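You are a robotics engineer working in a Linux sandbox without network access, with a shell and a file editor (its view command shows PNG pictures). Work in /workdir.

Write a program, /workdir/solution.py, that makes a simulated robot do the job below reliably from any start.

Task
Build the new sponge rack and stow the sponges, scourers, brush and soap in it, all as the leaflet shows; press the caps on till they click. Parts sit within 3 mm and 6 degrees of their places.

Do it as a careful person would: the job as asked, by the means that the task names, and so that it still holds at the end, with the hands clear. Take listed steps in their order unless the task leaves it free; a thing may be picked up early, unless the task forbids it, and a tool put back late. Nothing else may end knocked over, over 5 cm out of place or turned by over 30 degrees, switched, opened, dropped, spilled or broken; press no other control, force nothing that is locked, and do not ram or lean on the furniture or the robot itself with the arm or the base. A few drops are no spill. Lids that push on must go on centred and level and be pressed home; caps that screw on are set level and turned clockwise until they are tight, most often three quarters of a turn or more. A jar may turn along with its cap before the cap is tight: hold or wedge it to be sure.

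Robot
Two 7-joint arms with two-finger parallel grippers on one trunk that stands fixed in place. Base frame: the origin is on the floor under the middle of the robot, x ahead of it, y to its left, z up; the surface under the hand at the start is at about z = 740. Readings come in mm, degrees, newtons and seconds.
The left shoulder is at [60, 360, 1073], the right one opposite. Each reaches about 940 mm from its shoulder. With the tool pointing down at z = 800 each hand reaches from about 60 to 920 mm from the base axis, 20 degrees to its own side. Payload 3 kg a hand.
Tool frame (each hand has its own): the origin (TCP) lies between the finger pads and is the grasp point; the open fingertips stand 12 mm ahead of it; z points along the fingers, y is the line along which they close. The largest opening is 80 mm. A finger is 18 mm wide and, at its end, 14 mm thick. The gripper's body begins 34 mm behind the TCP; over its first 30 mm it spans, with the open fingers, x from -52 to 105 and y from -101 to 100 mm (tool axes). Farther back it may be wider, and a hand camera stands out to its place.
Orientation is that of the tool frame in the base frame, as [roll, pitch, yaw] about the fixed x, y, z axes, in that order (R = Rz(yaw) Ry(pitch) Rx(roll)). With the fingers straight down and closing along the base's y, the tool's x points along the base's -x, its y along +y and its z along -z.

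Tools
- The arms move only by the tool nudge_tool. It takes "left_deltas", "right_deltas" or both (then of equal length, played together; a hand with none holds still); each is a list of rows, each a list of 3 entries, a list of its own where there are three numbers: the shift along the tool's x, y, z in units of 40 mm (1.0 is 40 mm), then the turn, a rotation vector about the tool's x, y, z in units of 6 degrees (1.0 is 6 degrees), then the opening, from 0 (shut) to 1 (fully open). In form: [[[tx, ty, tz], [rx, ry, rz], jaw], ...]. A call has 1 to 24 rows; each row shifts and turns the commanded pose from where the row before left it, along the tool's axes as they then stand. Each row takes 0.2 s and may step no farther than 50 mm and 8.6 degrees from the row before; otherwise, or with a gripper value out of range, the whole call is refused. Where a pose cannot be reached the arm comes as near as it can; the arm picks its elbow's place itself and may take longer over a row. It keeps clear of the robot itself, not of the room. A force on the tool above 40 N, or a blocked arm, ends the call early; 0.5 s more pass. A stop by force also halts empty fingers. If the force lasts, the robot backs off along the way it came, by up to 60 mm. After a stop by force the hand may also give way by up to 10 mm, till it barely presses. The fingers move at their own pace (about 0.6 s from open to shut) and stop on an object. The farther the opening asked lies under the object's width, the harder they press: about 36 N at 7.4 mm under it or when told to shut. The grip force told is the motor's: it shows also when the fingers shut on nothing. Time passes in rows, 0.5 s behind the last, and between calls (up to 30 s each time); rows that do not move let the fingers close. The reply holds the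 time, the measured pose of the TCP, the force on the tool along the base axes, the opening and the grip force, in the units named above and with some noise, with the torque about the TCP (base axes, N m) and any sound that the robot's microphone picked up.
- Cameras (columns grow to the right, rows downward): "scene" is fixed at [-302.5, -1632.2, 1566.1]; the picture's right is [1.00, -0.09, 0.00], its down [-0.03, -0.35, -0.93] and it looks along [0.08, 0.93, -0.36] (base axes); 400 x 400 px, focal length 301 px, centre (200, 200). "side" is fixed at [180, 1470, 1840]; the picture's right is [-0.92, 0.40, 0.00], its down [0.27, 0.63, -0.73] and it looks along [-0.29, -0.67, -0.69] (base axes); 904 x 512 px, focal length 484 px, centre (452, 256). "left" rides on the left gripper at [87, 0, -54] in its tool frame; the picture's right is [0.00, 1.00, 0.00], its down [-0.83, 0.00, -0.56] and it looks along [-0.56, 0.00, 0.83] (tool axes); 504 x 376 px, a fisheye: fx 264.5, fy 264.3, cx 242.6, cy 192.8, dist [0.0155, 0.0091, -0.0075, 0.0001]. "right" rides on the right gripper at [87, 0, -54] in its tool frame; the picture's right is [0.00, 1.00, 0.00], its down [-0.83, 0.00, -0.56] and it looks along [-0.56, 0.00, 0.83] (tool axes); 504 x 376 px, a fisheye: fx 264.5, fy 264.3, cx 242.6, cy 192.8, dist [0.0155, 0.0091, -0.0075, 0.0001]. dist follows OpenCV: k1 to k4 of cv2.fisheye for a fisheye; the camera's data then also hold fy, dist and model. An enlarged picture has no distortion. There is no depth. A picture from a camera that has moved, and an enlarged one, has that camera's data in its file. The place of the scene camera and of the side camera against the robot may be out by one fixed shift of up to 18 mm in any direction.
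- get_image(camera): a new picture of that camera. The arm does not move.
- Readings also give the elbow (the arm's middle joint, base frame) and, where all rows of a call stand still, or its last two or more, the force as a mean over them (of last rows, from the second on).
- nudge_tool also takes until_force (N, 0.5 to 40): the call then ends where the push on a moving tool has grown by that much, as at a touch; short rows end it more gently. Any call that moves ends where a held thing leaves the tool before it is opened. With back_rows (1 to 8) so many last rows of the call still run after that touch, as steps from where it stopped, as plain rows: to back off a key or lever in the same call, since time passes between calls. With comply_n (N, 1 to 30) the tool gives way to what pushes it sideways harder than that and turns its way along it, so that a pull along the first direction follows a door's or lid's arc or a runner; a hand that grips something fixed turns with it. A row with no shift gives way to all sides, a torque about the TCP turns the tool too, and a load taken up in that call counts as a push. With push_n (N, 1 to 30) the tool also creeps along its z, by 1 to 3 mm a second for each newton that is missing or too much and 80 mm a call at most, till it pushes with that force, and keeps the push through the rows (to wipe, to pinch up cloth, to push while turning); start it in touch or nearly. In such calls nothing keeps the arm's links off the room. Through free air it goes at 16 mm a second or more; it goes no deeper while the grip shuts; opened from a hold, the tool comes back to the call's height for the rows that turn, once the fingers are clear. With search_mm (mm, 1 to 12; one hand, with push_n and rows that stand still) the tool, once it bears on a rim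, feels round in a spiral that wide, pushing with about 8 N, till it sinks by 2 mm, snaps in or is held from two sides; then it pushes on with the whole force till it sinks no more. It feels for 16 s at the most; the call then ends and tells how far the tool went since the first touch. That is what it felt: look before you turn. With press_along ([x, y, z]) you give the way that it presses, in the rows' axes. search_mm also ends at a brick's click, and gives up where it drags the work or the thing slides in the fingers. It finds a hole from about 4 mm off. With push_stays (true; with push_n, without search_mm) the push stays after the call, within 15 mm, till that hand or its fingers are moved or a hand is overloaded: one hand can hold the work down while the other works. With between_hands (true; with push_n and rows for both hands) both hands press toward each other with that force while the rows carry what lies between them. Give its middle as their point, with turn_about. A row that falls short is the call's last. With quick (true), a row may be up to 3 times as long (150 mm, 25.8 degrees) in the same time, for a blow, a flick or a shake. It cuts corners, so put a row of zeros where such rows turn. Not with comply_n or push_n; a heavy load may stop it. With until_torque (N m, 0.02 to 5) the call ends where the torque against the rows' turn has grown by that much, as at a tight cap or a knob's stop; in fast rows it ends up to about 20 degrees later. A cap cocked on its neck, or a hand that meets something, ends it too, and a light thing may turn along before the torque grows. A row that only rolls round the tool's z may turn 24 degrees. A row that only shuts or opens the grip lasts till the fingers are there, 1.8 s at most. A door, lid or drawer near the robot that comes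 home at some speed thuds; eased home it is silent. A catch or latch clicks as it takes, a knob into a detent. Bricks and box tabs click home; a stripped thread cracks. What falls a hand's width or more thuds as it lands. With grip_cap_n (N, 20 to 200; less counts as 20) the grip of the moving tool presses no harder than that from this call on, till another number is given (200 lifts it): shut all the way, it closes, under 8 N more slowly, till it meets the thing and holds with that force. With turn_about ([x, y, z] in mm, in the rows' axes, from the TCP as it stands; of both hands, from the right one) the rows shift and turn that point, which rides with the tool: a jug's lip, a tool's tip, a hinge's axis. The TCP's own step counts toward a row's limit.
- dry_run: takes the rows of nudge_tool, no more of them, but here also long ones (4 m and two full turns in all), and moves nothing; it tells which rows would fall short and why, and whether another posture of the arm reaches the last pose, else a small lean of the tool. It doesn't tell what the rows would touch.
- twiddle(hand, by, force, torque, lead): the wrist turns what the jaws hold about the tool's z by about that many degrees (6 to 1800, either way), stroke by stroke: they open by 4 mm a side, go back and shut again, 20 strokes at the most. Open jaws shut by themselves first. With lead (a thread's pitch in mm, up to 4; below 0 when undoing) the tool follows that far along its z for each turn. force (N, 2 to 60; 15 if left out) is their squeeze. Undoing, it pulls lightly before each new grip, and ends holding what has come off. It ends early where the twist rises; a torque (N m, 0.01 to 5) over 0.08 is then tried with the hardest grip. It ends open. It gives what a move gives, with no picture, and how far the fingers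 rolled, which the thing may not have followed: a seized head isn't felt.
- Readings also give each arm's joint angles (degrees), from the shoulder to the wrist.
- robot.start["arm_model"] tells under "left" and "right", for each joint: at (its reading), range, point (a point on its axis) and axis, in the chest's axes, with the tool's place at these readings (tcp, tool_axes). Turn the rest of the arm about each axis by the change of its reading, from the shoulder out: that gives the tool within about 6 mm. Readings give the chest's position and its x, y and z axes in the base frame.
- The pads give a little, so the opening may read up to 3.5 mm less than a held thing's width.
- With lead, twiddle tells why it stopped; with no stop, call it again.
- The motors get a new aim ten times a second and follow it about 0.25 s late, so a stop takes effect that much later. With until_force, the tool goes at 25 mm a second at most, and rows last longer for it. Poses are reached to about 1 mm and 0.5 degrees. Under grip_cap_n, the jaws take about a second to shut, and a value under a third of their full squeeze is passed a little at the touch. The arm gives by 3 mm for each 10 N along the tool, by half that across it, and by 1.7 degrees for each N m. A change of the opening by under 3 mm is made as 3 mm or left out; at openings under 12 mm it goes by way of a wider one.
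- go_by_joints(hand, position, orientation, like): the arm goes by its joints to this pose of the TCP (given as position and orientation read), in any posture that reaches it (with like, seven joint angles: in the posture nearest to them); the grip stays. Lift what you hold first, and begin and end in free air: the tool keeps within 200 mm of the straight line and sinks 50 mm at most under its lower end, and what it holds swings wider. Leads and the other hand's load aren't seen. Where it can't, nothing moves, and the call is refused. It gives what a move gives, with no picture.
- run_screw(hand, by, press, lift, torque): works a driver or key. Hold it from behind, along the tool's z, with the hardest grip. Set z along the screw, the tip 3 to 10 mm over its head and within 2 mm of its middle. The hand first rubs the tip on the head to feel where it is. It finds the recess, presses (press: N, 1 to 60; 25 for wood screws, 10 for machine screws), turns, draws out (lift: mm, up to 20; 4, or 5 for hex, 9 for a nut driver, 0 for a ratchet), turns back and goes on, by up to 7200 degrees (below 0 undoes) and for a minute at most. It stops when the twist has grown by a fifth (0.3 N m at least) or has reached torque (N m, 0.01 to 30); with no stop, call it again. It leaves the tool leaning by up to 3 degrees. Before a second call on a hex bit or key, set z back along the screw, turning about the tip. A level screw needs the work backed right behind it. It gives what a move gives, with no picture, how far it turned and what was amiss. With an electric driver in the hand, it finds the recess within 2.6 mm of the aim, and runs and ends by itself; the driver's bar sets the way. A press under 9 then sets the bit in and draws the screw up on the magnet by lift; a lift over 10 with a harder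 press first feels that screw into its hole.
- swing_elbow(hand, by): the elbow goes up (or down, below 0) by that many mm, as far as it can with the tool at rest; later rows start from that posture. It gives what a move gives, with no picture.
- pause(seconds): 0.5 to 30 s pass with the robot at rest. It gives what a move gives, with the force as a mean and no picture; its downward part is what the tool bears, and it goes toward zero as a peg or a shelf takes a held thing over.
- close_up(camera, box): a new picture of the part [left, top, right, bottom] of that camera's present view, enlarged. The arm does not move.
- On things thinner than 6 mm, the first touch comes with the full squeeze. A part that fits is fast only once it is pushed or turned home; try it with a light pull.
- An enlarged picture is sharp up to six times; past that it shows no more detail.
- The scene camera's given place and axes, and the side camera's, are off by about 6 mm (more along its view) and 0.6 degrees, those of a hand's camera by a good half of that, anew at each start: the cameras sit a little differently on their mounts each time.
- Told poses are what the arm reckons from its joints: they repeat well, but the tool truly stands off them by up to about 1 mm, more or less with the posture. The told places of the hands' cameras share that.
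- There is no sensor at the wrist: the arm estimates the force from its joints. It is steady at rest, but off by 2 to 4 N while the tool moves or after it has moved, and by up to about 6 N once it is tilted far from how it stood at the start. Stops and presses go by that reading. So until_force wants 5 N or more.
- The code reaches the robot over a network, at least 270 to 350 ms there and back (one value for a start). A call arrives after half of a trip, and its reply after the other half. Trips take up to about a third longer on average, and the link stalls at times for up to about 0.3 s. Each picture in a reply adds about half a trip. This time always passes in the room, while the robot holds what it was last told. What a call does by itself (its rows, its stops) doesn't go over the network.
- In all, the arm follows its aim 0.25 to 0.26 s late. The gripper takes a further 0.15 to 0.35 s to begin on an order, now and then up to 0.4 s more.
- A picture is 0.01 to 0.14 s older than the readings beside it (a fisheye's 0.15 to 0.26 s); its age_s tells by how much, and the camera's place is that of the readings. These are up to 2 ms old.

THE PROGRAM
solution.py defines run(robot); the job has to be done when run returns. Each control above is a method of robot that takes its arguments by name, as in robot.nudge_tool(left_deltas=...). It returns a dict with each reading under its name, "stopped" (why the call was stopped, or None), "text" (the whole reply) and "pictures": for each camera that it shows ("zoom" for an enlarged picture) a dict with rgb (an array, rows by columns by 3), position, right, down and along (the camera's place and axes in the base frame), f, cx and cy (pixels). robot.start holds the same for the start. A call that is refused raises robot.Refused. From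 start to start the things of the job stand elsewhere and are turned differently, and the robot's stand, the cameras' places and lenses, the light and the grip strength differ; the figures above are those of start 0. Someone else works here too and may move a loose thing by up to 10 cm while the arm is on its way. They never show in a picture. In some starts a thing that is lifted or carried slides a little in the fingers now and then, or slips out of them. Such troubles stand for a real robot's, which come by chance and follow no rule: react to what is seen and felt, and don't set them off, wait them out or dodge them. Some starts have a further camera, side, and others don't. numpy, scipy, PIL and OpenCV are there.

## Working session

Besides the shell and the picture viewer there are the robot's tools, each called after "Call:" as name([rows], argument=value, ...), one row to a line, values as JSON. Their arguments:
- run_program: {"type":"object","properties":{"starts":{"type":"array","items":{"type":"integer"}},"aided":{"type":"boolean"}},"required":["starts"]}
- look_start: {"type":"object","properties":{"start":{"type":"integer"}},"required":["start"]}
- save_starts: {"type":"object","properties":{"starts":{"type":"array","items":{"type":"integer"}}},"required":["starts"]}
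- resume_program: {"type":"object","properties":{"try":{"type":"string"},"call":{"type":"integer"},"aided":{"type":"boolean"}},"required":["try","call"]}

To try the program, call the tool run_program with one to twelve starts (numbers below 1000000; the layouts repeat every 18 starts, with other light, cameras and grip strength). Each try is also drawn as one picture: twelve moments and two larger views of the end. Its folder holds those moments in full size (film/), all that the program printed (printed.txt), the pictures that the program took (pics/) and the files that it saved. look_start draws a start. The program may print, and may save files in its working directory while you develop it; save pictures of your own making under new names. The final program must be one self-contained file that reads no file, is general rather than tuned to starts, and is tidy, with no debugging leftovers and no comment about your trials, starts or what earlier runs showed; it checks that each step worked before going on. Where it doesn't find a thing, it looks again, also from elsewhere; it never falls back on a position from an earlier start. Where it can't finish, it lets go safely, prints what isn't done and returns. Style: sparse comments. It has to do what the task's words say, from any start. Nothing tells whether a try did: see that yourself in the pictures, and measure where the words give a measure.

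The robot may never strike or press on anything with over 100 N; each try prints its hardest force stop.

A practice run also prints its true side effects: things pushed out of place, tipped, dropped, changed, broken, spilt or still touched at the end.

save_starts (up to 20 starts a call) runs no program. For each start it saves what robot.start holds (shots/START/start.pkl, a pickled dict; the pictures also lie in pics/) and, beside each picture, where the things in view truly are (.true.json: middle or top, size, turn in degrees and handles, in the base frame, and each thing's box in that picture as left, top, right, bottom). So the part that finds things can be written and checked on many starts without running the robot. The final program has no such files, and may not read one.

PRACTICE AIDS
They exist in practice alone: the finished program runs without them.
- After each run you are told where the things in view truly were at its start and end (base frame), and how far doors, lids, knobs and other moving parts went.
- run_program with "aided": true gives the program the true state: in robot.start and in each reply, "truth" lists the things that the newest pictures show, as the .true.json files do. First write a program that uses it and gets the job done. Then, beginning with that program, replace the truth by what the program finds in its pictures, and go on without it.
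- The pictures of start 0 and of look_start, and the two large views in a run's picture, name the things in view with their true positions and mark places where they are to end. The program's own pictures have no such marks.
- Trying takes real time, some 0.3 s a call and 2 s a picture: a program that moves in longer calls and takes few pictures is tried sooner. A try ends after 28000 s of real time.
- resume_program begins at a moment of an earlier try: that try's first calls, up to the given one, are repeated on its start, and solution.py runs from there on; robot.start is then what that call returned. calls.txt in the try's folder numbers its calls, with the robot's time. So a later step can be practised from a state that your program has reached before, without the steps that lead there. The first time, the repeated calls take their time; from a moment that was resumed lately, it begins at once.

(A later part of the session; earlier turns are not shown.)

```bash
cd /workdir && cat src/g_job.py src/z_run.py
```

```text
# ---------------------------------------------------------------- the job

@dataclass
class Hold:
    """A thing in a hand: where it came from, and what the gripper read on taking it."""
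    thing: Thing
    way: Way
    origin: np.ndarray
    width: float
    squeeze: float


class Job(Scene):
    def __init__(self, robot):
        super().__init__(robot)
        self.steps = leaflet_steps(self.base)
        self.slots = sum(self.steps, [])
        self.hold = None
        self.clicked = set()
        self.clearings = 6

    def options(self, things, slot, arm):
        """How to get on with the slot, best first, as (thing to move, its way or None, whether that ends in the slot)."""
        goals = alike(slot.kind, slot.allowance @ slot.goal)
        planners = {thing: Planner(self, thing, arm) for thing in things}
        for thing in things:
            yield thing, planners[thing].way(goals, slot.depth), True
        for thing in things:
            yield thing, planners[thing].detour(goals, slot.depth), False
        for thing in things:
            near = [t for t in self.loose() if t is not thing and t.kind not in POSTS
                    and min(norm((t.centre - at)[:2]) for at in (thing.centre, goals[0][:3, 3])) < NEAR + t.kind.size]
            near.sort(key=lambda t: norm(t.centre - thing.centre) - 2 * t.centre[2])
            stuck = not planners[thing].can_pick()
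            for hindrances in [[t] for t in near] + [near]:
                if hindrances is near and stuck:
                    yield thing, planners[thing].shove(), False
                planner = Planner(self, thing, arm, self.space(thing, *hindrances))
                if planner.can_pick() if stuck else planner.way(goals, slot.depth):
                    for other in hindrances:
                        yield other, Planner(self, other, arm).aside(thing.centre, goals[0][:3, 3]), False
        for thing in things:
            planner = Planner(self, thing, arm, daring=2.0)
            yield thing, planner.way(goals, slot.depth), True
            yield thing, planner.detour(goals, slot.depth), False

    def plan(self, things, slot, arm):
        for thing, way, final in self.options(things, slot, arm):
            if way:
                way.final = final
                return thing, way
        return None, None

    def prepare(self, things, slot):
        """Chooses what to move and how, by fresh measurements. Gives the thing, its way and close views of it."""
        self.glance(things[0].centre, slot.goal[:3, 3])
        arm, views = self.active, {}
        while True:
            thing, way = self.plan(things, slot, arm)
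            if thing in views:
                return thing, way, views[thing]
            thing = thing or next((t for t in things if t not in views), None)
            if not thing:
                raise Trouble(f'no hand can bring the {slot.kind.name} to its place')
            arm = way.arm if way else self.nearest(thing.centre)
            for parent in () if views else slot.parents:
                self.locate(parent.thing, arm)
            views[thing] = self.locate(thing, arm)

    def confirm(self, thing, views, reach):
        pose, share = self.refine(thing, views, reach)
        if share < thing.kind.good * 0.6:
            raise Trouble(f'the {thing.kind.name} is no longer where it was')
        thing.pose = pose

    def descend(self, arm, goal, opening):
        """Comes to the goal from above all loose things, feeling its way down."""
        high = overhead(goal)
        if self.space().room(high, arm.width) < 10:
            arm.grip(opening)
        self.travel(arm, high)
        arm.grip(opening)
        if not arm.feel(goal, 8, 5) and gap(arm.pose, goal)[0] > 5:
            arm.go(high)
            raise Trouble(f'the {arm.side} hand met something on its way down')

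    def pick(self, thing, way, views):
        arm, kind = way.arm, thing.kind
        above = np.clip(34 - apply(inverse(way.grip), kind.hull)[:, 2].min(), LIFT, 70)
        thing.attempts.append((arm, thing.pose @ way.grip))
        self.use(arm)
        self.descend(arm, backed(thing.pose @ way.grip, above), way.opening)
        if not Planner(self, thing, arm).carries(way, thing.pose @ way.grip, way.goal @ way.grip, arm.joints):
            raise Trouble(f'the {arm.side} arm stands badly for carrying the {kind.name}')
        view = arm.look(thing.outline())
        self.confirm(thing, [view], 2.0)
        self.confirm(thing, views + [view], 3.0)
        tool = thing.pose @ way.grip
        arm.go(backed(tool, above))
        arm.feel(tool, stride=4)
        if gap(arm.pose, tool)[0] > (2.5 if arm.reply['stopped'] else 3.5):
            raise Trouble(f'the fingers do not get down to the {kind.name}')
        pose, share = fit(kind.shape, thing.pose, [arm.look(thing.outline())], shift(*thing.centre),
                          [1.5, 1.5, 0.3, 0, 0, 1], 5, max(kind.rough, 0.8), 0.2)
        off = apply(inverse(arm.pose) @ pose @ way.grip, 3 * Z) - 3 * Z
        if share < kind.good * 0.4 or norm(off) > 4:
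            raise Trouble(f'the {kind.name} is not between the fingers')
        shut = way.width - (19 if kind.soft else 12)
        arm.grip(shut, 20)
        if not max(way.width - (28 if kind.soft else 4), 1) < arm.width < way.width + 3 or arm.squeeze < 1:
            arm.grip(way.opening)
            raise Trouble(f'the fingers have no proper hold of the {kind.name}')
        way.grip = way.grip @ shift(-off[0], 0, -off[2])
        self.hold, thing.placed = Hold(thing, way, arm.pose @ inverse(way.grip), arm.width, arm.squeeze), False
        lifted = raised(arm.aim, LIFT)
        arm.follow([raised(arm.aim, 4)], 2)
        arm.grip(shut, 20 if kind.soft else 200)
        arm.go(lifted, stride=8)

    def shove(self, thing, way):
        arm = way.arm
        self.use(arm)
        self.descend(arm, thing.pose @ way.grip, 0)
        arm.feel(way.goal @ way.grip, 10, 4)
        thing.pose = shift(*(arm.pose - thing.pose @ way.grip)[:2, 3]) @ thing.pose
        arm.go(raised(arm.aim, 50), stride=8)
        arm.grip(OPEN)

    def holding(self):
        arm = self.hold.way.arm
        return arm.width > 0.5 * self.hold.width and arm.squeeze > 0.25 * self.hold.squeeze

    def check_grip(self):
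        """Looks how the thing hangs in the hand: it may have slid or swung in the fingers."""
        thing, way = self.hold.thing, self.hold.way
        arm, kind = way.arm, thing.kind
        if not self.holding():
            raise Trouble(f'the {kind.name} has slipped out')
        thing.pose = before = arm.pose @ inverse(way.grip)
        view = arm.look(thing.outline(), 20)
        shape = kind.shape.squeezed(way.grip[:3, 1], arm.width / way.width) if kind.soft else kind.shape
        centre = arm.pose @ swing(Z, unit(arm.pose[2, :3] * [1, 0, 1]))

        def best(xs, leans, freedom):
            found = []
            for x, z, lean in itertools.product(xs, (0, -4, -8, -12), leans):
                guess = about(centre, shift(x, 0, z) @ turn(Y, lean)) @ before
                pose, share = fit(shape, guess, [view], centre, [1, 0.3, 2.5, 0.5, freedom, 0.5], 3.5, max(kind.rough, 0.6), 0.15)
                found.append((share * (1 + 0.012 * z), pose))
            return max(found, key=lambda option: option[0])

        share, pose = best((0,), (0,), kind.turn_for(1))
        if share < kind.good:
            swung = kind.turn_for(5)
            other = best((0, -4, 4), {0, -swung, swung}, swung / 2)
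            share, pose = other if other[0] > 1.25 * share else (share, pose)
        if share < 0.15:
            raise Trouble(f'the {kind.name} does not hang in the hand as it should')
        if norm(apply(pose, kind.hull) - apply(before, kind.hull)).max() > 1.5 + 2 * kind.rough:
            thing.pose, way.grip = pose, inverse(pose) @ arm.pose

    def carry(self, arm, goal, space, load):
        """Takes a load to the goal, low over the table for as much of the way as is clear."""
        level = frame(arm.aim[:3, :3], [*goal[:2, 3], arm.aim[2, 3]])
        low = list(itertools.takewhile(lambda pose: space.room(pose, arm.width, load) > 20, sweep(arm.aim, level, arm.shoulder)))
        joints = space.trace(arm, arm.joints, low) if low and goal[2, 3] > level[2, 3] + 40 else None
        route = joints is not None and space.route(arm, low[-1], joints, goal, arm.width, load)
        if route:
            arm.go(*low, *route[0])
        else:
            self.travel(arm, goal, space, load)

    def place(self, thing, way):
        arm, kind, depth = way.arm, thing.kind, way.depth
        space = self.space(thing)
        self.check_grip()
        self.carry(arm, raised(way.goal @ way.grip, depth + HOVER), space, (kind, way.grip))
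        arm.heard = ''
        for aside in np.zeros(3), *ring(1.3 if depth else 2, 0, 4)[:4]:
            self.check_grip()
            tool = shift(*aside) @ way.goal @ way.grip
            if space.room(tool, way.parting) < -3:
                raise Trouble(f'the {kind.name} has slid too far in the fingers')
            arm.go(raised(tool, depth + HOVER - 5))
            if self.lower(arm, tool, depth) or not self.holding():
                thing.pose = arm.pose @ inverse(way.grip)
                return self.release(arm, way.parting)
            arm.go(raised(tool, depth + HOVER), stride=8)
        raise Trouble(f'the {kind.name} does not go down into its place')

    def lower(self, arm, tool, depth):
        """Feels the held thing down into place, past light touches; tells whether it got there."""
        if arm.feel(raised(tool, depth + 6), stride=4):
            goal = arm.aim @ inverse(arm.pose) @ raised(tool, -2 if depth else -0.5)
            for force in (8, 12, 12) if depth else (7,):
                before = arm.pose[2, 3]
                if arm.feel(goal, force, 2.5) or (arm.pose - tool)[2, 3] < 3 or arm.pose[2, 3] > before - 1:
                    break
        return (arm.pose - tool)[2, 3] < 4.5 and arm.width < self.hold.width + 2

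    def release(self, arm, opening):
        arm.grip(opening)
        self.hold = None
        arm.feel(backed(arm.aim, 20), 10, 5)
        arm.go(backed(arm.aim, 45))
        arm.grip(OPEN)

    def press(self, cap):
        """Presses a cap home with the shut fingertips, until it clicks."""
        top = apply(cap.pose, (0, 0, CAP.high[2] + 12))
        space = self.space(cap)
        tools = [(arm, tool_down(top, yaw)) for arm in (self.active, self.other(self.active)) for yaw in range(-180, 180, 15)]
        tools.sort(key=lambda option: gap(option[0].aim, option[1])[1] + 500 * (option[0] is not self.active))
        arm, tool = next(((arm, tool) for arm, tool in tools if space.room(tool, 0) > 8
                          and space.route(arm, arm.aim, arm.joints, raised(tool, 30), OPEN)
                          and arm.posture(raised(tool, -25)) is not None), (None, None))
        if not arm:
            raise Trouble('no hand can press the cap')
        self.use(arm)
        self.travel(arm, raised(tool, 30))
        arm.grip(0)
        arm.heard = ''
        arm.go(raised(tool, 6), stride=8)
        for force in 18, 28, 35:
            arm.feel(raised(tool, -28), force, 1.5)
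            arm.go(raised(tool, 6), stride=8)
            if clicks(arm.heard):
                self.clicked.add(cap)
                break
        arm.go(raised(tool, 45))
        arm.grip(OPEN)

    def put_back(self):
        """Sets the held thing down where it came from, or else where the hand is."""
        thing, way = self.hold.thing, self.hold.way
        with suppress(Trouble):
            self.travel(way.arm, raised(self.hold.origin @ way.grip, LIFT), self.space(thing), (thing.kind, way.grip))
        lowest = apply(way.arm.pose @ inverse(way.grip), thing.kind.hull)[:, 2].min()
        way.arm.feel(raised(way.arm.aim, max(TABLE, apply(self.hold.origin, thing.kind.hull)[:, 2].min()) - lowest), stride=3)
        thing.pose = way.arm.pose @ inverse(way.grip)
        self.release(way.arm, way.opening)

    def recover(self):
        """After a mishap: brings back what the hand holds, or finds what fell, and gets the hand clear."""
        hold, arm = self.hold, self.active
        if hold and self.holding():
            return self.put_back()
        if hold:
            self.hold, hold.thing.pose = None, arm.pose @ inverse(hold.way.grip)
            self.doubt()
        if self.space().room(arm.aim, OPEN) < 10:
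            if arm.squeeze > 1 and arm.width > 1:
                arm.grip(arm.width + 8)
            arm.go(backed(arm.aim, 45), stride=8)
        if arm.jaw < OPEN:
            arm.grip(OPEN)
        if hold:
            self.search(hold.thing)

    def doubt(self):
        """Has the things looked at again that lie on top in the rack."""
        placed = [slot for slot in self.slots if slot.done]
        for slot in placed:
            above = [other.thing for other in placed if other.height > slot.height]
            spots = [slot.thing.centre * [1, 1, 0] + thing.centre * Z for thing in above]
            slot.done = any(thing.holds(spot) or slot.thing.holds(thing.centre * [1, 1, 0] + slot.thing.centre * Z)
                            for thing, spot in zip(above, spots))

    def sits(self, slot, leeway=3.0):
        aside, high, turned = miss(slot.kind, slot.thing.pose, slot.goal)
        slack = max(leeway / 3, 0.85)
        return norm(aside) < leeway and high < (5 if slot.kind.soft else 3.8) * slack and turned < 6 * slack

    def make_room(self):
        """Moves a thing away that the finished rack would keep the hands from; tells whether there was one."""
        rack = apply(self.base.pose, box(np.arange(-145, 146, 5), np.linspace(-48, 48, 13), np.arange(30, 181, 10)))
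        for thing in self.loose():
            if thing.kind not in POSTS and norm(rack - thing.centre).min() < 130 and not thing.kind.airy:
                space = Space([self.space(*self.loose()).points, rack])
                if not Planner(self, thing, self.active, space, -1.5).can_pick():
                    views = self.locate(thing)
                    way = Planner(self, thing, self.active).aside(*apply(self.base.pose, box((-PITCH, 0, PITCH), (0,), (0,))))
                    if way:
                        self.pick(thing, way, views)
                        self.place(thing, way)
                        return True
        return False

    def advance(self, slot):
        """Takes a step nearer to having the slot filled, or finds that it is."""
        if slot.thing and slot.thing.placed:
            self.locate(slot.thing, self.active)
            if self.sits(slot, max(LEEWAYS[min(slot.placings, 6)], 2.6 * bool(slot.depth))) or slot.thing in self.clicked:
                slot.thing.placed = True
                if slot.kind is CAP and slot.thing not in self.clicked:
                    self.press(slot.thing)
                slot.done, slot.placings = True, max(slot.placings, 4)
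                return
            aside = miss(slot.kind, slot.thing.pose, slot.goal)[0]
            slot.allowance = shift(*-0.35 * aside * (norm(aside) < 6 and not slot.depth))
        slot.tries += 1
        things = [slot.thing] if slot.thing else [t for t in self.stock if t.kind is slot.kind and all(s.thing is not t for s in self.slots)]
        for thing in things:
            if thing.pose is None:
                self.search(thing)
        things.sort(key=lambda t: t.centre[1] * np.sign(self.base.centre[1] - slot.goal[1, 3]) * (-1) ** (slot.tries // 3))
        thing, way, views = self.prepare(things, slot)
        if not way.width:
            return self.shove(thing, way)
        self.pick(thing, way, views)
        if thing in things:
            slot.thing = thing
        self.place(thing, way)
        thing.placed, thing.attempts = way.final, []
        slot.placings += way.final
        if way.final and clicks(way.arm.heard):
            self.clicked.add(thing)

    def finish(self):
        for attempt in range(3):
            try:
                self.take_stock()
                break
            except Trouble as trouble:
                if attempt == 2:
                    raise
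                print(f'{trouble}; looking again')
                self.rearrange(self.active, self.active.aim)
        self.work()
        self.doubt()
        self.work()

    def leave(self):
        """Puts down what a hand still holds and takes both hands away."""
        with suppress(Trouble):
            self.recover()
        for arm in sorted(self.arms, key=lambda arm: arm is not self.active):
            self.park(arm)

    def report(self):
        faults = [f'the {slot.kind.name} is not in the rack' if not slot.done else
                  'a cap has not clicked' if slot.kind is CAP and slot.thing not in self.clicked else
                  None if self.sits(slot) else f'the {slot.kind.name} sits off its place' for slot in self.slots]
        print('Not done: ' + '; '.join(filter(None, faults)) if any(faults) else 'The rack is built and filled.')

    def work(self):
        """Goes through the leaflet's steps; a slot that gives trouble waits for the others of its step."""
        mishaps = dict.fromkeys(self.slots, 0)
        while not all(slot.done for slot in self.slots):
            step = next(step for step in self.steps if not all(slot.done for slot in step))
            slot = min((slot for slot in step if not slot.done), key=lambda slot: (not slot.thing, mishaps[slot]))
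            if slot.tries + mishaps[slot] > 16:
                raise Trouble(f'the {slot.kind.name} will not go into its place')
            try:
                self.recover()
                if step is self.steps[1] and self.clearings:
                    self.clearings -= 1
                    self.clearings *= self.make_room()
                else:
                    self.advance(slot)
            except Trouble as trouble:
                print(f'{trouble}; trying again')
                mishaps[slot] += 1


def clicks(sounds):
    return 'snap' in sounds or 'click' in sounds



def run(robot):
    job = Job(robot)
    for stage in job.finish, job.leave:
        try:
            stage()
        except Exception as reason:
            print(f'Cannot go on: {reason}')
    job.report()
```

```bash
cd /workdir && cat src/d_arm.py src/a_geom.py
```

```text
# ---------------------------------------------------------------- the arms

OPEN, HIGH = 80.0, 1100.0
CAMERA = frame(np.column_stack([Y, [-0.8276, 0, -0.5613], [-0.5613, 0, 0.8276]]), (87, 0, -54))
PICTURE = np.array([504, 376])
HAND = np.array([((-25, 25), (-103, 103), (-112, -34)), ((-53, -24), (-19, 19), (-84, -43)),
                 ((25, 80), (-12, 12), (-98, -66)), ((74, 100), (-23, 23), (-84, -46)),
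                 ((100, 115), (-23, 23), (-78, -52)), ((-47, 47), (-47, 47), (-280, -107)),
                 ((-20, 20), (-103, 103), (-160, -107))], float)


def finger_boxes(opening):
    parts = ((9, 0, 14, -6, 9), (7, 0, 13, 9, 12), (10, 8, 20, -15, -6), (11, 12, 26, -36, -15))
    return np.array([((-x, x), sorted((s * (opening / 2 + y0), s * (opening / 2 + y1))), (z0, z1))
                     for s in (1, -1) for x, y0, y1, z0, z1 in parts])


def pads_shape(opening):
    line = np.array([(9.3, 1, 8.85), (9.3, 9.8, 8.85), (9.3, 9.8, -5.9), (9.3, 8.4, -5.9), (-9.3, 8.4, -5.9), (-9.3, 1, -5.9)])
    line[:, 1] += opening / 2
    return Shape().rim(line[::-1], cue='dark').rim(line * [1, -1, 1], cue='dark')


class Arm:
    def __init__(self, robot, side):
        self.robot, self.side = robot, side
        self.sign = 1 if side == 'left' else -1
        model = robot.start['arm_model'][side]
        chest = frame(np.transpose(robot.start['chest axes']), robot.start['chest position'])
        self.zero, self.limits = np.array(model['at']), np.array(model['range'])
        self.pivots = apply(chest, model['point'])
        self.axes = np.array(model['axis']) @ chest[:3, :3].T
        self.tcp = chest @ frame(np.transpose(model['tool_axes']), model['tcp'])
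        self.shoulder = self.pivots[0]
        self.lens = robot.start['pictures'][side]
        self.mount = np.eye(4)
        self.heard = ''
        self.read(robot.start)
        self.aim = self.pose.copy()
        self.jaw = OPEN

    def read(self, reply):
        position, angles, force, width, joints = (
            reply[f'{self.side}_{name}'] for name in ('position', 'orientation', 'force', 'width', 'joint angles'))
        self.pose = frame(Rotation.from_euler('xyz', angles, degrees=True).as_matrix(), position)
        self.force, self.width, self.joints, self.reply = np.array(force), width, np.array(joints), reply
        self.squeeze = reply[f'{self.side}_grasp_force']
        self.heard += str(reply.get('heard', ''))

    def call(self, control, **arguments):
        try:
            return getattr(self.robot, control)(**arguments)
        except self.robot.Refused as refusal:
            self.aim = self.pose.copy()
            raise Trouble(f'{control} was refused: {refusal}') from None

    def chain(self, joints):
        """The tool's pose, and each joint's pivot and axis."""
        turns = Rotation.from_rotvec(self.axes * (joints - self.zero)[:, None], degrees=True).as_matrix()
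        axes, at, pivots, spins = np.eye(3), np.zeros(3), np.empty((7, 3)), np.empty((7, 3))
        for k, step in enumerate(turns):
            pivots[k], spins[k] = axes @ self.pivots[k] + at, axes @ self.axes[k]
            axes = axes @ step
            at = pivots[k] - axes @ self.pivots[k]
        return frame(axes, at) @ self.tcp, pivots, spins

    def reach(self, goal, joints, rounds=8, margin=3, eased=0):
        """Joint angles for the goal, by the least motion from these, or None."""
        low, high = self.limits[:, 0] + margin, self.limits[:, 1] - margin
        low[3] += 18
        low, high = np.minimum(low, joints), np.maximum(high, joints)
        for k in range(rounds):
            pose, pivots, axes = self.chain(joints)
            error = np.append((goal[:3, 3] - pose[:3, 3]) / 300, np.radians(rotvec(goal[:3, :3] @ pose[:3, :3].T)))
            if k and norm(error) < 0.004:
                return joints
            jacobian = np.vstack([np.cross(axes, pose[:3, 3] - pivots).T / 300, axes.T])
            pseudo = jacobian.T @ np.linalg.inv(jacobian @ jacobian.T + 1e-4 * np.eye(6))
            ease = (self.zero - joints) * [1, 1, 1, 1, 1, 1, 0] * (0.1 if k < eased else 0)
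            step = np.degrees(pseudo @ error) + ease - pseudo @ jacobian @ ease
            joints = np.clip(joints + step / max(1, abs(step).max() / 20), low, high)
        return None

    def posture(self, goal):
        """Joint angles for the goal, wherever the arm comes from, or None."""
        if norm(apply(goal, -210 * Z) - self.shoulder) > 800:
            return None
        bearing = heading(goal[:3, 3] - self.shoulder)
        swung = wrap(bearing - heading(self.tcp[:3, 3] - self.shoulder))
        roll = wrap(heading(goal[:3, 1]) - heading(self.tcp[:3, 1]) - swung)
        seed = self.zero + [swung * np.sign(self.axes[0, 2]), 0, 0, 0, 0, 0, roll * np.sign(self.axes[6, 2])]
        middle = self.limits[6].mean()
        seed[6] = middle + np.clip(wrap(seed[6] - middle), -150, 150)
        return self.reach(goal, seed, 20, 7, 5)

    def aloft(self, tool):
        """A pose high above that one, at an easy reach."""
        way = (tool[:3, 3] - self.shoulder) * [1, 1, 0]
        spot = self.shoulder * [1, 1, 0] + unit(way) * np.clip(norm(way), 380, 520) + HIGH * Z
        return tool_down(spot, heading(tool[:3, 1]) - 90)

    def balls(self, joints):
        """Centres and radii of balls that hold the wrist and the forearm."""
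        _, pivots, axes = self.chain(joints)
        wrist, elbow = pivots[5], pivots[3]
        centres = [wrist + axes[5] * k for k in (-55, 0, 55)] + [wrist + (elbow - wrist) * k for k in (0.3, 0.6, 1)]
        return np.array(centres), np.array([66, 72, 66, 85, 75, 75])

    def send(self, poses, **options):
        """Plays the poses as rows; tells whether all of them ran."""
        for k in range(0, len(poses), 24):
            rows = []
            for pose in poses[k:k + 24]:
                step = inverse(self.aim) @ pose
                rows.append([(step[:3, 3] / 40).tolist(), (rotvec(step) / 6).tolist(), self.jaw / OPEN])
                self.aim = pose
            self.read(self.call('nudge_tool', **{f'{self.side}_deltas': rows}, **options))
            if self.reply['stopped']:
                self.aim = self.pose.copy()
                return False
        return True

    def follow(self, poses, stride=30.0, **options):
        rows = [row for a, b in zip([self.aim] + poses, poses) for row in between(a, b, stride)]
        return self.send(rows, **options)

    def go(self, *poses, stride=30.0):
        """Moves through free air and makes sure of getting there."""
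        poses = list(poses)
        for _ in range(3):
            if not self.follow(poses, stride):
                raise Trouble(f'the {self.side} arm was stopped: {self.reply["stopped"]}')
            far, twisted = gap(self.pose, self.aim)
            if far < 2 and twisted < 1:
                return
            self.aim, poses = self.pose.copy(), poses[-1:]
        if far > 4 or twisted > 2:
            raise Trouble(f'the {self.side} arm fell short')

    def rejoin(self, goal):
        """Goes to the goal by the joints, into the usual posture."""
        angles = Rotation.from_matrix(goal[:3, :3]).as_euler('xyz', degrees=True)
        usual = self.posture(goal)
        self.read(self.call('go_by_joints', hand=self.side, position=goal[:3, 3].tolist(), orientation=angles.tolist(),
                            like=(self.zero if usual is None else usual).tolist()))
        self.aim = self.pose.copy()

    def feel(self, goal, force=7.0, stride=3.0):
        """Moves slowly to the goal; tells whether it got there without a touch."""
        return self.follow([goal], stride, until_force=force)

    def grip(self, opening, force=200):
        self.jaw = float(np.clip(opening, 0, OPEN))
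        for _ in range(3):
            if self.send([self.aim] * 3, grip_cap_n=force):
                return

    def zoom(self, low, high, distance=400.0):
        reply = self.call('close_up', camera=self.side, box=[int(n) for n in (*low, *high)])
        return View(reply['pictures']['zoom'], self.mount, distance)

    def look(self, points, margin=8.0, hide_fingers=True, sharp=False):
        """An enlarged picture of the place where the points are."""
        local = apply(inverse(self.pose @ CAMERA @ self.mount), points)
        sideways = norm(local[:, :2]) + 1e-9
        off = np.arctan2(sideways, local[:, 2])
        bent = off * (1 + np.polyval([*self.lens['dist'][::-1], 0], off ** 2))
        pixels = local[:, :2] * (bent / sideways * self.lens['f'])[:, None] + [self.lens['cx'], self.lens['cy']]
        pad = margin * self.lens['f'] / norm(local).min()
        low, high = pixels.min(0) - pad, pixels.max(0) + pad
        grow = np.maximum(70 - (high - low), 0) / 2
        low, high = (np.clip(corner, 8, PICTURE - 8).round() for corner in (low - grow, high + grow))
        if (high - low).min() < 30:
            raise Trouble(f'the {self.side} camera does not face its mark')
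        view = self.zoom(low, high, max(local[:, 2].mean(), 60))
        if sharp:
            size = (high - low) * 0.53
            corners = box(*np.transpose([low, high - size]), (0,))[:, :2]
            view.sharpen([self.zoom(corner, corner + size) for corner in corners])
        if hide_fingers:
            boxes = np.append(finger_boxes(self.width), [((-25, 25), (-70, 70), (-50, -34))], 0) + [-0.7, 0.7]
            for sides in boxes:
                view.hide(apply(view.told @ inverse(CAMERA), box(*sides)))
        return view


def between(a, b, stride, twist=7.0):
    far, twisted = gap(a, b)
    count = int(max(1, np.ceil(far / stride - 0.01), np.ceil(twisted / twist - 0.01)))
    spin = rotvec(inverse(a) @ b)
    return [frame((a @ turn(spin * t))[:3, :3], a[:3, 3] + (b - a)[:3, 3] * t) for t in np.arange(1, count + 1) / count]


def sweep(a, b, pivot, long_way=False):
    """Poses from a to b on an arc round the pivot, turning about the vertical the short or the long way."""
    _, _, z, w = Rotation.from_matrix(b[:3, :3] @ a[:3, :3].T).as_quat()
    yaw = wrap(2 * np.degrees(np.arctan2(z, w)))
    yaw -= long_way * np.copysign(360, yaw)
    lean = rotvec(inverse(a) @ turn(Z, -yaw) @ b)
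    ends = [np.array([norm((p[:3, 3] - pivot)[:2]), heading(p[:3, 3] - pivot), p[2, 3]]) for p in (a, b)]
    count = int(max(1, np.ceil(gap(a, b)[0] / 27), np.ceil(np.hypot(yaw, norm(lean)) / 6.8)))
    poses = []
    for t in np.arange(1, count + 1) / count:
        radius, bearing, height = ends[0] + (ends[1] - ends[0]) * t
        at = apply(flat(*pivot[:2], height, bearing), radius * X)
        poses.append(frame((turn(Z, yaw * t) @ a @ turn(lean * t))[:3, :3], at))
    return poses


class Space:
    """What is in the arms' way, as a cloud of points above a floor."""

    FAR = 25.0

    def __init__(self, clouds=(), floor=TABLE):
        self.points, self.floor = np.vstack([np.zeros((0, 3)), *clouds]), floor
        self.tree = cKDTree(self.points)

    def clearance(self, pose, boxes):
        """How far the boxes, given in that frame, stay from everything."""
        middles, halves = boxes.mean(2), np.diff(boxes)[..., 0] / 2
        centres = apply(pose, middles)
        least = min(self.FAR, (centres[:, 2] - halves @ abs(pose[2, :3])).min() - self.floor)
        for middle, half, near in zip(middles, halves, self.tree.query_ball_point(centres, norm(halves) + self.FAR)):
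            if near:
                least = min(least, (abs((self.points[near] - pose[:3, 3]) @ pose[:3, :3] - middle) - half).max(1).min())
        return least

    def room(self, tool, opening, load=None):
        """The least clearance of the fingers, the hand and its load, a (kind, grip)."""
        least = self.clearance(tool, np.append(finger_boxes(opening), HAND, 0))
        if load:
            kind, grip = load
            least = min(least, self.clearance(tool @ inverse(grip), np.column_stack([kind.low, kind.high])[None]))
        return least

    def spares(self, arm, joints):
        """Whether the arm keeps off the table, the things and the other arm's shoulder."""
        centres, radii = arm.balls(joints)
        room = np.minimum(centres[:, 2] - TABLE - 12, self.tree.query(centres, distance_upper_bound=99)[0]) - radii
        return room.min() > 8 and norm((centres[1] - arm.shoulder * [1, -1, 1])[:2]) > 270

    def trace(self, arm, joints, poses):
        """The joint angles after following the poses, or None if the arm can't."""
        for pose in poses:
            joints = arm.reach(pose, joints)
            if joints is None or not self.spares(arm, joints):
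                return None
        return joints

    def route(self, arm, start, joints, goal, opening, load=None):
        """A clear way from start to goal, up, across and down. Gives its poses and, from joint angles, the last ones."""
        first, last = (min(14, self.room(pose, opening, load)) - 1 for pose in (start, goal))
        for long_way in False, True:
            for height in min(start[2, 3], goal[2, 3]) + np.array([0, 35, 70, 110, 160, 220, 290]):
                a, b = (raised(p, max(height - p[2, 3], 0)) for p in (start, goal))
                legs = between(start, a, 30), sweep(a, b, arm.shoulder, long_way), between(b, goal, 30)
                if any(self.room(p, opening, load) < needed for leg, needed in zip(legs, (first, 13, last)) for p in leg):
                    continue
                poses = sum(legs, [])
                if joints is None:
                    return poses, None
                end = self.trace(arm, joints, poses)
                if end is not None:
                    return poses, end
        return None


import copy
import itertools
from contextlib import suppress
from dataclasses import dataclass, field

import cv2
import numpy as np
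from scipy import ndimage
from scipy.spatial import ConvexHull, cKDTree
from scipy.spatial.transform import Rotation

X, Y, Z = np.eye(3)
TABLE = 740.0
MAT = 750.0
TALLEST = MAT + 105     # no loose thing stands higher


class Trouble(Exception):
    """A step did not work out; it may be tried again."""


# ---------------------------------------------------------------- poses (4 x 4, mm, degrees)

def frame(axes=None, at=(0, 0, 0)):
    pose = np.eye(4)
    if axes is not None:
        pose[:3, :3] = axes
    pose[:3, 3] = at
    return pose


def shift(x=0.0, y=0.0, z=0.0):
    return frame(at=(x, y, z))


def turn(axis, degrees=1.0):
    return frame(cv2.Rodrigues(np.radians(np.multiply(axis, degrees, dtype=float)))[0])


def flat(x, y, z, yaw=0.0):
    return shift(x, y, z) @ turn(Z, yaw)


def inverse(pose):
    return frame(pose[:3, :3].T, -pose[:3, :3].T @ pose[:3, 3])


def apply(pose, points):
    return np.asarray(points, float) @ pose[:3, :3].T + pose[:3, 3]


def norm(v):
    return np.linalg.norm(v, axis=-1)


def unit(v):
    return v / np.maximum(norm(v), 1e-9)[..., None]


def rotvec(axes):
    return Rotation.from_matrix(axes[:3, :3]).as_rotvec(degrees=True)


def gap(a, b):
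    """Distance and angle between two poses."""
    return norm(a[:3, 3] - b[:3, 3]), norm(rotvec(a[:3, :3] @ b[:3, :3].T))


def angle(a, b):
    return np.degrees(np.arccos(np.clip(unit(a) @ unit(b), -1, 1)))


def heading(v):
    return np.degrees(np.arctan2(v[1], v[0]))


def wrap(degrees, period=360):
    return (degrees + period / 2) % period - period / 2


def swing(a, b):
    """The least turn that takes direction a to b."""
    axis = np.cross(a, b)
    return turn(unit(axis) if norm(axis) > 1e-6 else unit(np.cross(a, [0.6, 0.8, 0.1])), angle(a, b))


def varied(pose, v):
    """The pose shifted by v[:3] and turned by v[3:], along its own axes."""
    return pose @ shift(*v[:3]) @ turn(v[3:])


def about(centre, change):
    """The change, made in the frame centre."""
    return centre @ change @ inverse(centre)


def tilt(pose):
    return angle(pose[:3, 2], Z)


def raised(pose, height):
    return shift(z=height) @ pose


def tool_down(at, yaw=0.0, lean=0.0):
    """Fingers down, the camera looking along yaw; lean swings the fingers that way."""
    return flat(*at, yaw) @ turn(Y, 180 - lean)
```

```bash
cd /workdir && cat src/e_scene.py
```

```text
# ---------------------------------------------------------------- what lies where

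@dataclass(eq=False)
class Thing:
    kind: Kind
    pose: np.ndarray = None
    placed: bool = False
    attempts: list = field(default_factory=list)    # the ways in which a hand has reached for it

    @property
    def centre(self):
        return apply(self.pose, self.kind.middle)

    def holds(self, point):
        local = apply(inverse(self.pose), point)
        return (local > self.kind.low - [0, 0, 12]).all() and (local < self.kind.high).all()

    def outline(self, margin=0.0):
        kind = self.kind
        return apply(self.pose, kind.hull + margin * unit(kind.hull - kind.middle))


class Scene:
    """Knows where the things are, and moves the hands' cameras to find out."""

    def __init__(self, robot):
        self.left, self.right = self.arms = Arm(robot, 'left'), Arm(robot, 'right')
        self.base, self.leaflet = Thing(BASE), Thing(LEAFLET)
        self.stock = [Thing(kind) for kind in STOCK]
        self.mats, self.fixed = [], []
        self.active = self.left

    def known(self, *but):
        return [t for t in (self.base, self.leaflet, *self.stock) if t.pose is not None and t not in but]

    def loose(self):
        return [t for t in self.stock if t.pose is not None and not t.placed]

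    def space(self, *but, floor=TABLE):
        return Space([apply(t.pose, t.kind.cloud) for t in self.known(*but)] + self.fixed, floor)

    def travel(self, arm, goal, space=None, load=None):
        """An empty hand stays above all loose things, wherever they may be by now."""
        space = space or self.space(floor=TALLEST)
        route = space.route(arm, arm.aim, arm.joints, goal, arm.width, load)
        if not route and not load:
            self.rearrange(arm, goal)
            route = space.route(arm, arm.aim, arm.joints, goal, arm.width)
        if not route:
            raise Trouble(f'no clear way for the {arm.side} arm')
        arm.go(*route[0])

    def rearrange(self, arm, goal):
        """Takes the empty hand high above everything, and by its joints to above the goal."""
        route = self.space(floor=TALLEST).route(arm, arm.aim, None, arm.aloft(arm.aim), arm.width)
        if route and arm.follow(route[0]) and arm.pose[2, 3] > HIGH - 20:
            high = arm.aloft(goal)
            arm.rejoin(high if arm.posture(high) is not None else tool_down(high[:3, 3]))

    def unwind(self, arm):
        """The elbow wanders as the arm works, and is brought back when it has gone far."""
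        usual = arm.posture(arm.aim)
        if usual is not None and abs(usual - arm.joints).max() > 50:
            self.rearrange(arm, arm.aim)

    def park(self, arm):
        goal = tool_down((340, arm.sign * 600, HIGH), arm.sign * 40)
        if gap(arm.aim, goal)[0] > 10:
            self.unwind(arm)
            self.travel(arm, goal)

    def other(self, arm):
        return self.left if arm is self.right else self.right

    def use(self, arm):
        """One arm works at a time, the other waits at its side."""
        self.park(self.other(arm))
        self.active = arm
        self.unwind(arm)

    def viewpoint(self, arm, points, before=(), but=(), distance=None, steepness=62, facing=None):
        """Takes the camera to where it sees the points well, from another side than the views before."""
        self.use(arm)
        space, others = self.space(floor=TALLEST), self.space(*but).points
        centre = (points.min(0) + points.max(0)) / 2
        size = norm(points - centre).max()
        distance = distance or 150 + 1.25 * size
        probes = points[np.linspace(0, len(points) - 1, 24).astype(int)]
        others = others[(norm(others - centre) < distance) & (others[:, 2] > max(points[:, 2].min(), MAT) + 2)]
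        options = []
        for yaw, lean, above, further in itertools.product(range(-180, 180, 30), (0, -12, -24, 15), (8, 20), (1, 1.2, 1.4, 1.7)):
            tool = tool_down((0, 0, 0), yaw, lean)
            sight = (tool @ CAMERA @ turn(X, above))[:3, 2]
            tool[:3, 3] = centre - sight * distance * further - (tool @ CAMERA)[:3, 3]
            local = apply(inverse(tool @ CAMERA), probes)
            down = np.degrees(np.arctan2(local[:, 1], local[:, 2]))
            far, twisted = gap(arm.aim, tool)
            cost = far / 25 + twisted / 8 + abs(90 - angle(sight, -Z) - steepness) + 50 * (further - 1)
            cost += 100 * np.mean((down < -37) | (down > 17)) + (0 if facing is None else abs(wrap(yaw - facing)))
            cost += sum(2.5 * max(0, 38 - angle(sight, centre - view.eye)) for view in before)
            options.append((cost + 150 * covered(probes, apply(tool, CAMERA[:3, 3]), others), tool))
        for _, tool in sorted(options, key=lambda option: option[0]):
            if space.room(tool, arm.width) > 14 and arm.posture(tool) is not None:
                route = space.route(arm, arm.aim, arm.joints, tool, arm.width)
                if route:
                    arm.go(*route[0])
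                    return
        raise Trouble(f'the {arm.side} camera finds no place to look from')

    def nearest(self, point):
        """The arm that is handier for the point, the working one if it will do."""
        return min(self.arms, key=lambda arm: norm(point - arm.shoulder) - 150 * (arm is self.active))

    def overview(self, x, y, steepness=90, facing=None, arm=None, sharp=True):
        square = box((-200, 0, 200), (-200, 0, 200), (0,)) + [x, y, MAT]
        arm = arm or self.nearest(square.mean(0))
        self.viewpoint(arm, square, (), self.known(), 460, steepness, facing)
        return arm.look(square, 50, sharp=sharp)

    def survey(self, aside=0):
        """Wide views of the whole worktop, from above and aslant."""
        views = []
        for arm, ys in (self.right, (-330, -150, 30)), (self.left, (690, 510, 330, 150)):
            for y in ys:
                views.append(self.overview(490 + aside, y, 90, aside, arm))
            for y in ys[-1] + arm.sign * np.array([40, 260]):
                views.append(self.overview(660 - aside, y, 58, aside, arm))
        return views

    def calibrate(self, arm, sights, spread, reach):
        """Finds how the camera sits on the hand. The first six numbers move it about the pads."""
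        start, pads = arm.mount.copy(), shift(*inverse(CAMERA)[:3, 3])

        def change(v):
            return about(pads, varied(np.eye(4), v[:6]))

        def as_seen(view, pose):
            return lambda v: about(view.told, inverse(change(v))) @ pose(v)

        v, share = adjust([(shape, view, as_seen(view, pose), slack) for shape, view, pose, slack in sights],
                          spread, reach, 0.4, 10)
        arm.mount[:] = change(v) @ start
        return v, share

    def calibrate_near(self, arm):
        """By the hand's own pads; against another background if they do not stand out."""
        found = []
        for x, y in (520, 400), (420, 250), (600, 150):
            self.viewpoint(arm, box((-50, 50), (-50, 50), (0,)) + [x, arm.sign * y, MAT], distance=460, steepness=90, facing=0)
            sights, arm.mount[:] = [], np.eye(4)
            for opening in 24, OPEN:
                arm.grip(opening)
                shape = pads_shape(arm.width)
                view = arm.look(apply(arm.pose, shape.points), 18, hide_fingers=False)
                sights.append((shape, view, lambda v, tool=view.told @ inverse(CAMERA): tool, 0.08))
            for guess in box((0, -6, 6), (0, -7, 7), (0, -9, 9)):
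                arm.mount[:] = shift(*guess)
                share = self.calibrate(arm, sights, [4, 4, 6, 0.3, 0.3, 0.3], 6.0)[1]
                found.append((share - 0.002 * norm(guess), arm.mount.copy()))
            share, arm.mount[:] = max(found, key=lambda option: option[0])
            if share > 0.55:
                return

    def calibrate_far(self, arm):
        base, views = self.base.pose, []
        for x, half, distance in (0, 150, None), (0, 150, None), (-105, 45, 200), (105, 45, 200):
            points = apply(base, box((x - half, x + half), (-55, 55), (7, 27)))
            self.viewpoint(arm, points, views, [self.base], distance)
            views.append(arm.look(points, 15))
        sights = [(BASE.shape, view, lambda v: varied(base, v[6:]), 0.7) for view in views]
        v, _ = self.calibrate(arm, sights, [0, 0, 0, 0.6, 0.6, 0.2, 6, 6, 1, 0, 0, 1.5], 6.0)
        self.base.pose = varied(base, v[6:])

    def take_stock(self):
        for thing in self.known():
            thing.pose = None
        for arm in self.arms:
            self.calibrate_near(arm)
        views = self.survey()
        for thing in self.base, self.leaflet:
            region = WORKTOP if thing is self.base else self.base.centre[:2] + [[60, -150], [260, 150]]
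            lies = [flat(0, 0, TABLE, yaw) for yaw in range(-123, -56, 3)]
            found = self.candidates(thing, views, region, lies)
            if not found:
                views += self.survey(-60)
                found = self.candidates(thing, views, region, lies)
            if not found:
                raise Trouble(f'the {thing.kind.name} is not to be found')
            thing.pose = found[0]
        for arm in self.right, self.left:
            self.calibrate_far(arm)
        for thing in self.stock:
            self.find(thing, views)
        for thing in self.stock:
            if thing.pose is None:
                self.search(thing)
        self.sort_baskets()
        self.map_ground(views)

    def sort_baskets(self):
        """Of the two baskets, the brush basket is the one with three dividers."""
        lower, upper = (next(t for t in self.stock if t.kind is kind) for kind in (SPONGE_BASKET, BRUSH_BASKET))
        dividers = BRUSH_BASKET.shape.only(slice(-4, None))
        views = {t: self.locate(t) for t in (lower, upper)}
        shares = [fit(dividers, t.pose, views[t], t.pose, [0.3] * 3 + [0.1] * 3, 1.5, 0.5, 0.3)[1] for t in views]
        if shares[0] > shares[1]:
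            lower.pose, upper.pose = upper.pose, lower.pose

    def map_ground(self, views):
        """Finds the mats, which are bluer than the table, and the collars that the posts stand in."""
        cells = grid(WORKTOP, MAT)
        total, count = np.zeros((2, *cells.shape[:2]))
        for arm in self.arms:
            plans = []
            for view in (v.without(t.outline(3) for t in self.known()) for v in views if v.mount is arm.mount):
                pixels = view.project(cells)
                r, _, b = np.float32(sample(cv2.blur(view.rgb, (3, 3)), pixels)).transpose(2, 0, 1)
                warmth = contrast(r, b)
                plans.append(np.where(view.shows(pixels) & (abs(warmth) < 0.25), warmth, np.nan))
            between_both = np.nanpercentile(plans, (12, 70)).mean()
            total += np.nansum(np.array(plans) < between_both, 0)
            count += np.isfinite(plans).sum(0)
        patches, _ = ndimage.label(ndimage.binary_opening(total > 0.5 * count, iterations=2))
        standing = np.array([t.centre[:2] for t in self.stock if t.outline()[:, 2].min() > MAT - 3])
        floor = np.union1d(patches[[2, -3]], patches[:, [2, -3]])
        for k in np.setdiff1d(np.flatnonzero(np.bincount(patches.ravel())[1:] > 1500) + 1, floor):
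            middle, sides, yaw = cv2.minAreaRect(np.float32(cells[patches == k][:, :2]))
            pose, half = flat(*middle, MAT, yaw), np.array(sides) / 2
            if (abs(apply(inverse(pose), np.pad(standing, ((0, 0), (0, 1))))[:, :2]) < half).all(1).any():
                self.mats.append((pose, half))
                self.fixed.append(apply(pose, box(*(np.linspace(-h, h, int(h / 2.5)) for h in half), (0,))))
        for thing in self.stock:
            if thing.kind in POSTS and tilt(thing.pose) < 20:
                self.fixed.append(apply(thing.pose, ring(12.5, 12, 24)))

    def candidates(self, thing, views, region, lies, bare=()):
        """Poses that the views speak for, best first. Other things are left out of the views, but for the bare ones."""
        kind = thing.kind
        hidden = self.known(thing, *bare)
        views = [view.without(t.outline(4) for t in hidden) for view in views]
        loose = [8, 8, 1, 0, 0, 3] if kind in (BASE, LEAFLET) else [8, 8, 5] + [kind.turn_for(12)] * 3
        found = []
        for guess, score in scan(kind.sketch, lies, views, region, 7):
            near = [view.cropped(apply(guess, kind.hull), 30) for view in views]
            pose, share = fit(kind.shape, guess, near, shift(*apply(guess, kind.middle)), loose, 9, max(kind.rough, 0.9), 1.0)
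            found.append((share * np.sqrt(score), share, pose))
        poses, taken = [], [t.centre for t in self.known(thing)]
        for _, share, pose in sorted(found, key=lambda option: -option[0]):
            centre = apply(pose, kind.middle)
            apart = all(norm(centre - other) > 10 for other in taken) and not any(t.holds(centre) for t in hidden)
            if apart and share > 0.45 * kind.good:
                poses.append(pose)
                taken.append(centre)
        return poses

    def find(self, thing, views, region=WORKTOP, anywhere=False):
        """Tries the likeliest places in the views from close by. Gives the close views of the one that holds."""
        kind = thing.kind
        bare = [t for t in self.known(thing) if t.kind in (BASE, PAN, SPONGE_BASKET, BRUSH_BASKET)] if anywhere else []
        levels = [TABLE + 7] + [t.pose[2, 3] + 3 for t in bare if t.placed and t.kind.airy]
        fallen = [False, True] if kind.rolls or (anywhere and kind.falls) else [False]
        for ways in [fallen] if kind in (CAP, SOAP) else [[way] for way in fallen]:
            lies = [lie for level in levels for way in ways for lie in kind.lies(level, way)]
            for pose in self.candidates(thing, views, region, lies, bare)[:3]:
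                thing.pose = pose
                with suppress(Trouble):
                    close = self.measure(thing)
                    if close:
                        return close
        thing.pose = None

    def search(self, thing):
        """Looks for a thing round where it last was, then all over the worktop, then from elsewhere."""
        last = None if thing.pose is None else thing.centre
        thing.pose, thing.placed = None, False
        for aside in None, 0, -60, 60:
            if aside is not None:
                views, region = self.survey(aside), WORKTOP
            elif last is not None:
                views, region = [self.overview(*last[:2], steepness) for steepness in (90, 60)], last[:2] + [[-170], [170]]
            else:
                continue
            close = self.find(thing, views, region) or self.find(thing, views, region, anywhere=True)
            if close:
                return close
        raise Trouble(f'the {thing.kind.name} is not to be found')

    def glance(self, *places):
        """Makes sure that the loose things round these places have not been moved."""
        doubtful = []
        near = [t for t in self.loose() if min(norm((t.centre - place)[:2]) for place in places) < 200 + t.kind.size]
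        while near:
            centres = np.array([t.centre for t in near if norm(t.centre - near[0].centre) < 340])
            view = self.overview(*(centres.min(0) + centres.max(0))[:2] / 2, sharp=False)
            for thing in [t for t in near if t is near[0] or view.shows(view.project(t.outline())).all()]:
                near.remove(thing)
                kind, seen = thing.kind, self.unblocked(thing, [view.cropped(thing.outline(), 20)])
                if fit(kind.shape, thing.pose, seen, shift(*thing.centre), [2, 2, 1, 0, 0, 1], 4, 1.5, 1.0)[1] < 0.6 * kind.good:
                    doubtful.append(thing)
        for thing in doubtful:
            self.locate(thing)

    def unblocked(self, thing, views):
        """The views without what solid things in front of this one cover."""
        solid = [t for t in self.known(thing, self.base, self.leaflet) if not t.kind.airy and norm(t.centre - thing.centre) < 250]
        return [view.without(t.outline(1) for t in solid if t.centre[2] > thing.centre[2] + 2
                             or norm(t.centre - view.eye) < norm(thing.centre - view.eye) - thing.kind.size) for view in views]

    def refine(self, thing, views, reach=7.0, doubt=False):
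        """The thing's pose as the views show it, and how well it fits."""
        kind, views = thing.kind, self.unblocked(thing, views)

        def best(guesses, near, leaning):
            spread = [near] * 3 + [kind.turn_for(near) * leaning] * 2 + [kind.turn_for(near)]
            return max((fit(kind.shape, guess, views, shift(*apply(guess, kind.middle)), spread, near, kind.rough)
                        for guess in guesses), key=lambda found: found[1])

        def hops(pose):
            return [pose] + [pose @ shift(*way) for way in ring(1.8, 0, 4)[:4] if kind in (PAN, SPONGE_BASKET, BRUSH_BASKET)]

        def levelled(pose):
            change = turn(unit(np.cross(Z, pose[:3, 2])), 90 * round(tilt(pose) / 90) - tilt(pose))
            return about(shift(*apply(pose, kind.middle)), change) @ pose

        near = min(4 * kind.rough, reach)
        doubts = [about(shift(*thing.centre), change) @ thing.pose for change in kind.doubts(thing.pose) if doubt]
        pose, _ = best([thing.pose] + doubts, reach, True)
        pose, share = best([thing.pose] + hops(pose), near, True)
        askew = gap(pose, levelled(pose))[1] / (5 if kind is CAP else np.degrees(kind.rough / kind.size))
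        if askew < 16:
            level = best([levelled(thing.pose)] + hops(levelled(pose)), near, False)
            if level[1] > (0.7 if askew < 2 else 0.9 if askew < 8 else 1) * share:
                return level
        return pose, share

    def inspect(self, thing, arm=None):
        """Two close views of the thing, from different sides."""
        arm = arm or self.nearest(thing.centre)
        points, views = thing.outline(), []
        for _ in range(2):
            try:
                self.viewpoint(arm, points, views, [thing])
            except Trouble:
                arm = self.other(arm)
                self.viewpoint(arm, points, views, [thing])
            views.append(arm.look(points, 12))
        return views

    def measure(self, thing, arm=None):
        """Fixes the thing's pose from close by. Gives the views, or None if it is not there."""
        for _ in range(3):
            views, before = self.inspect(thing, arm), thing.centre
            pose, share = self.refine(thing, views, doubt=not thing.placed)
            if share < thing.kind.good * (0.8 if thing.placed else 1):
                return None
            thing.pose = pose
            if norm(thing.centre - before) < 12:
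                return views

    def locate(self, thing, arm=None):
        return (thing.pose is not None and self.measure(thing, arm)) or self.search(thing)


def covered(probes, eye, cloud):
    """The share of the probes that the cloud hides from the eye."""
    rays, reach = unit(probes - eye), norm(probes - eye)
    along = (cloud - eye) @ rays.T
    aside = ((cloud - eye) ** 2).sum(1)[:, None] - along ** 2
    return np.mean(np.minimum(((aside < 9) & (along < reach - 6)).sum(0), 3)) / 3
```

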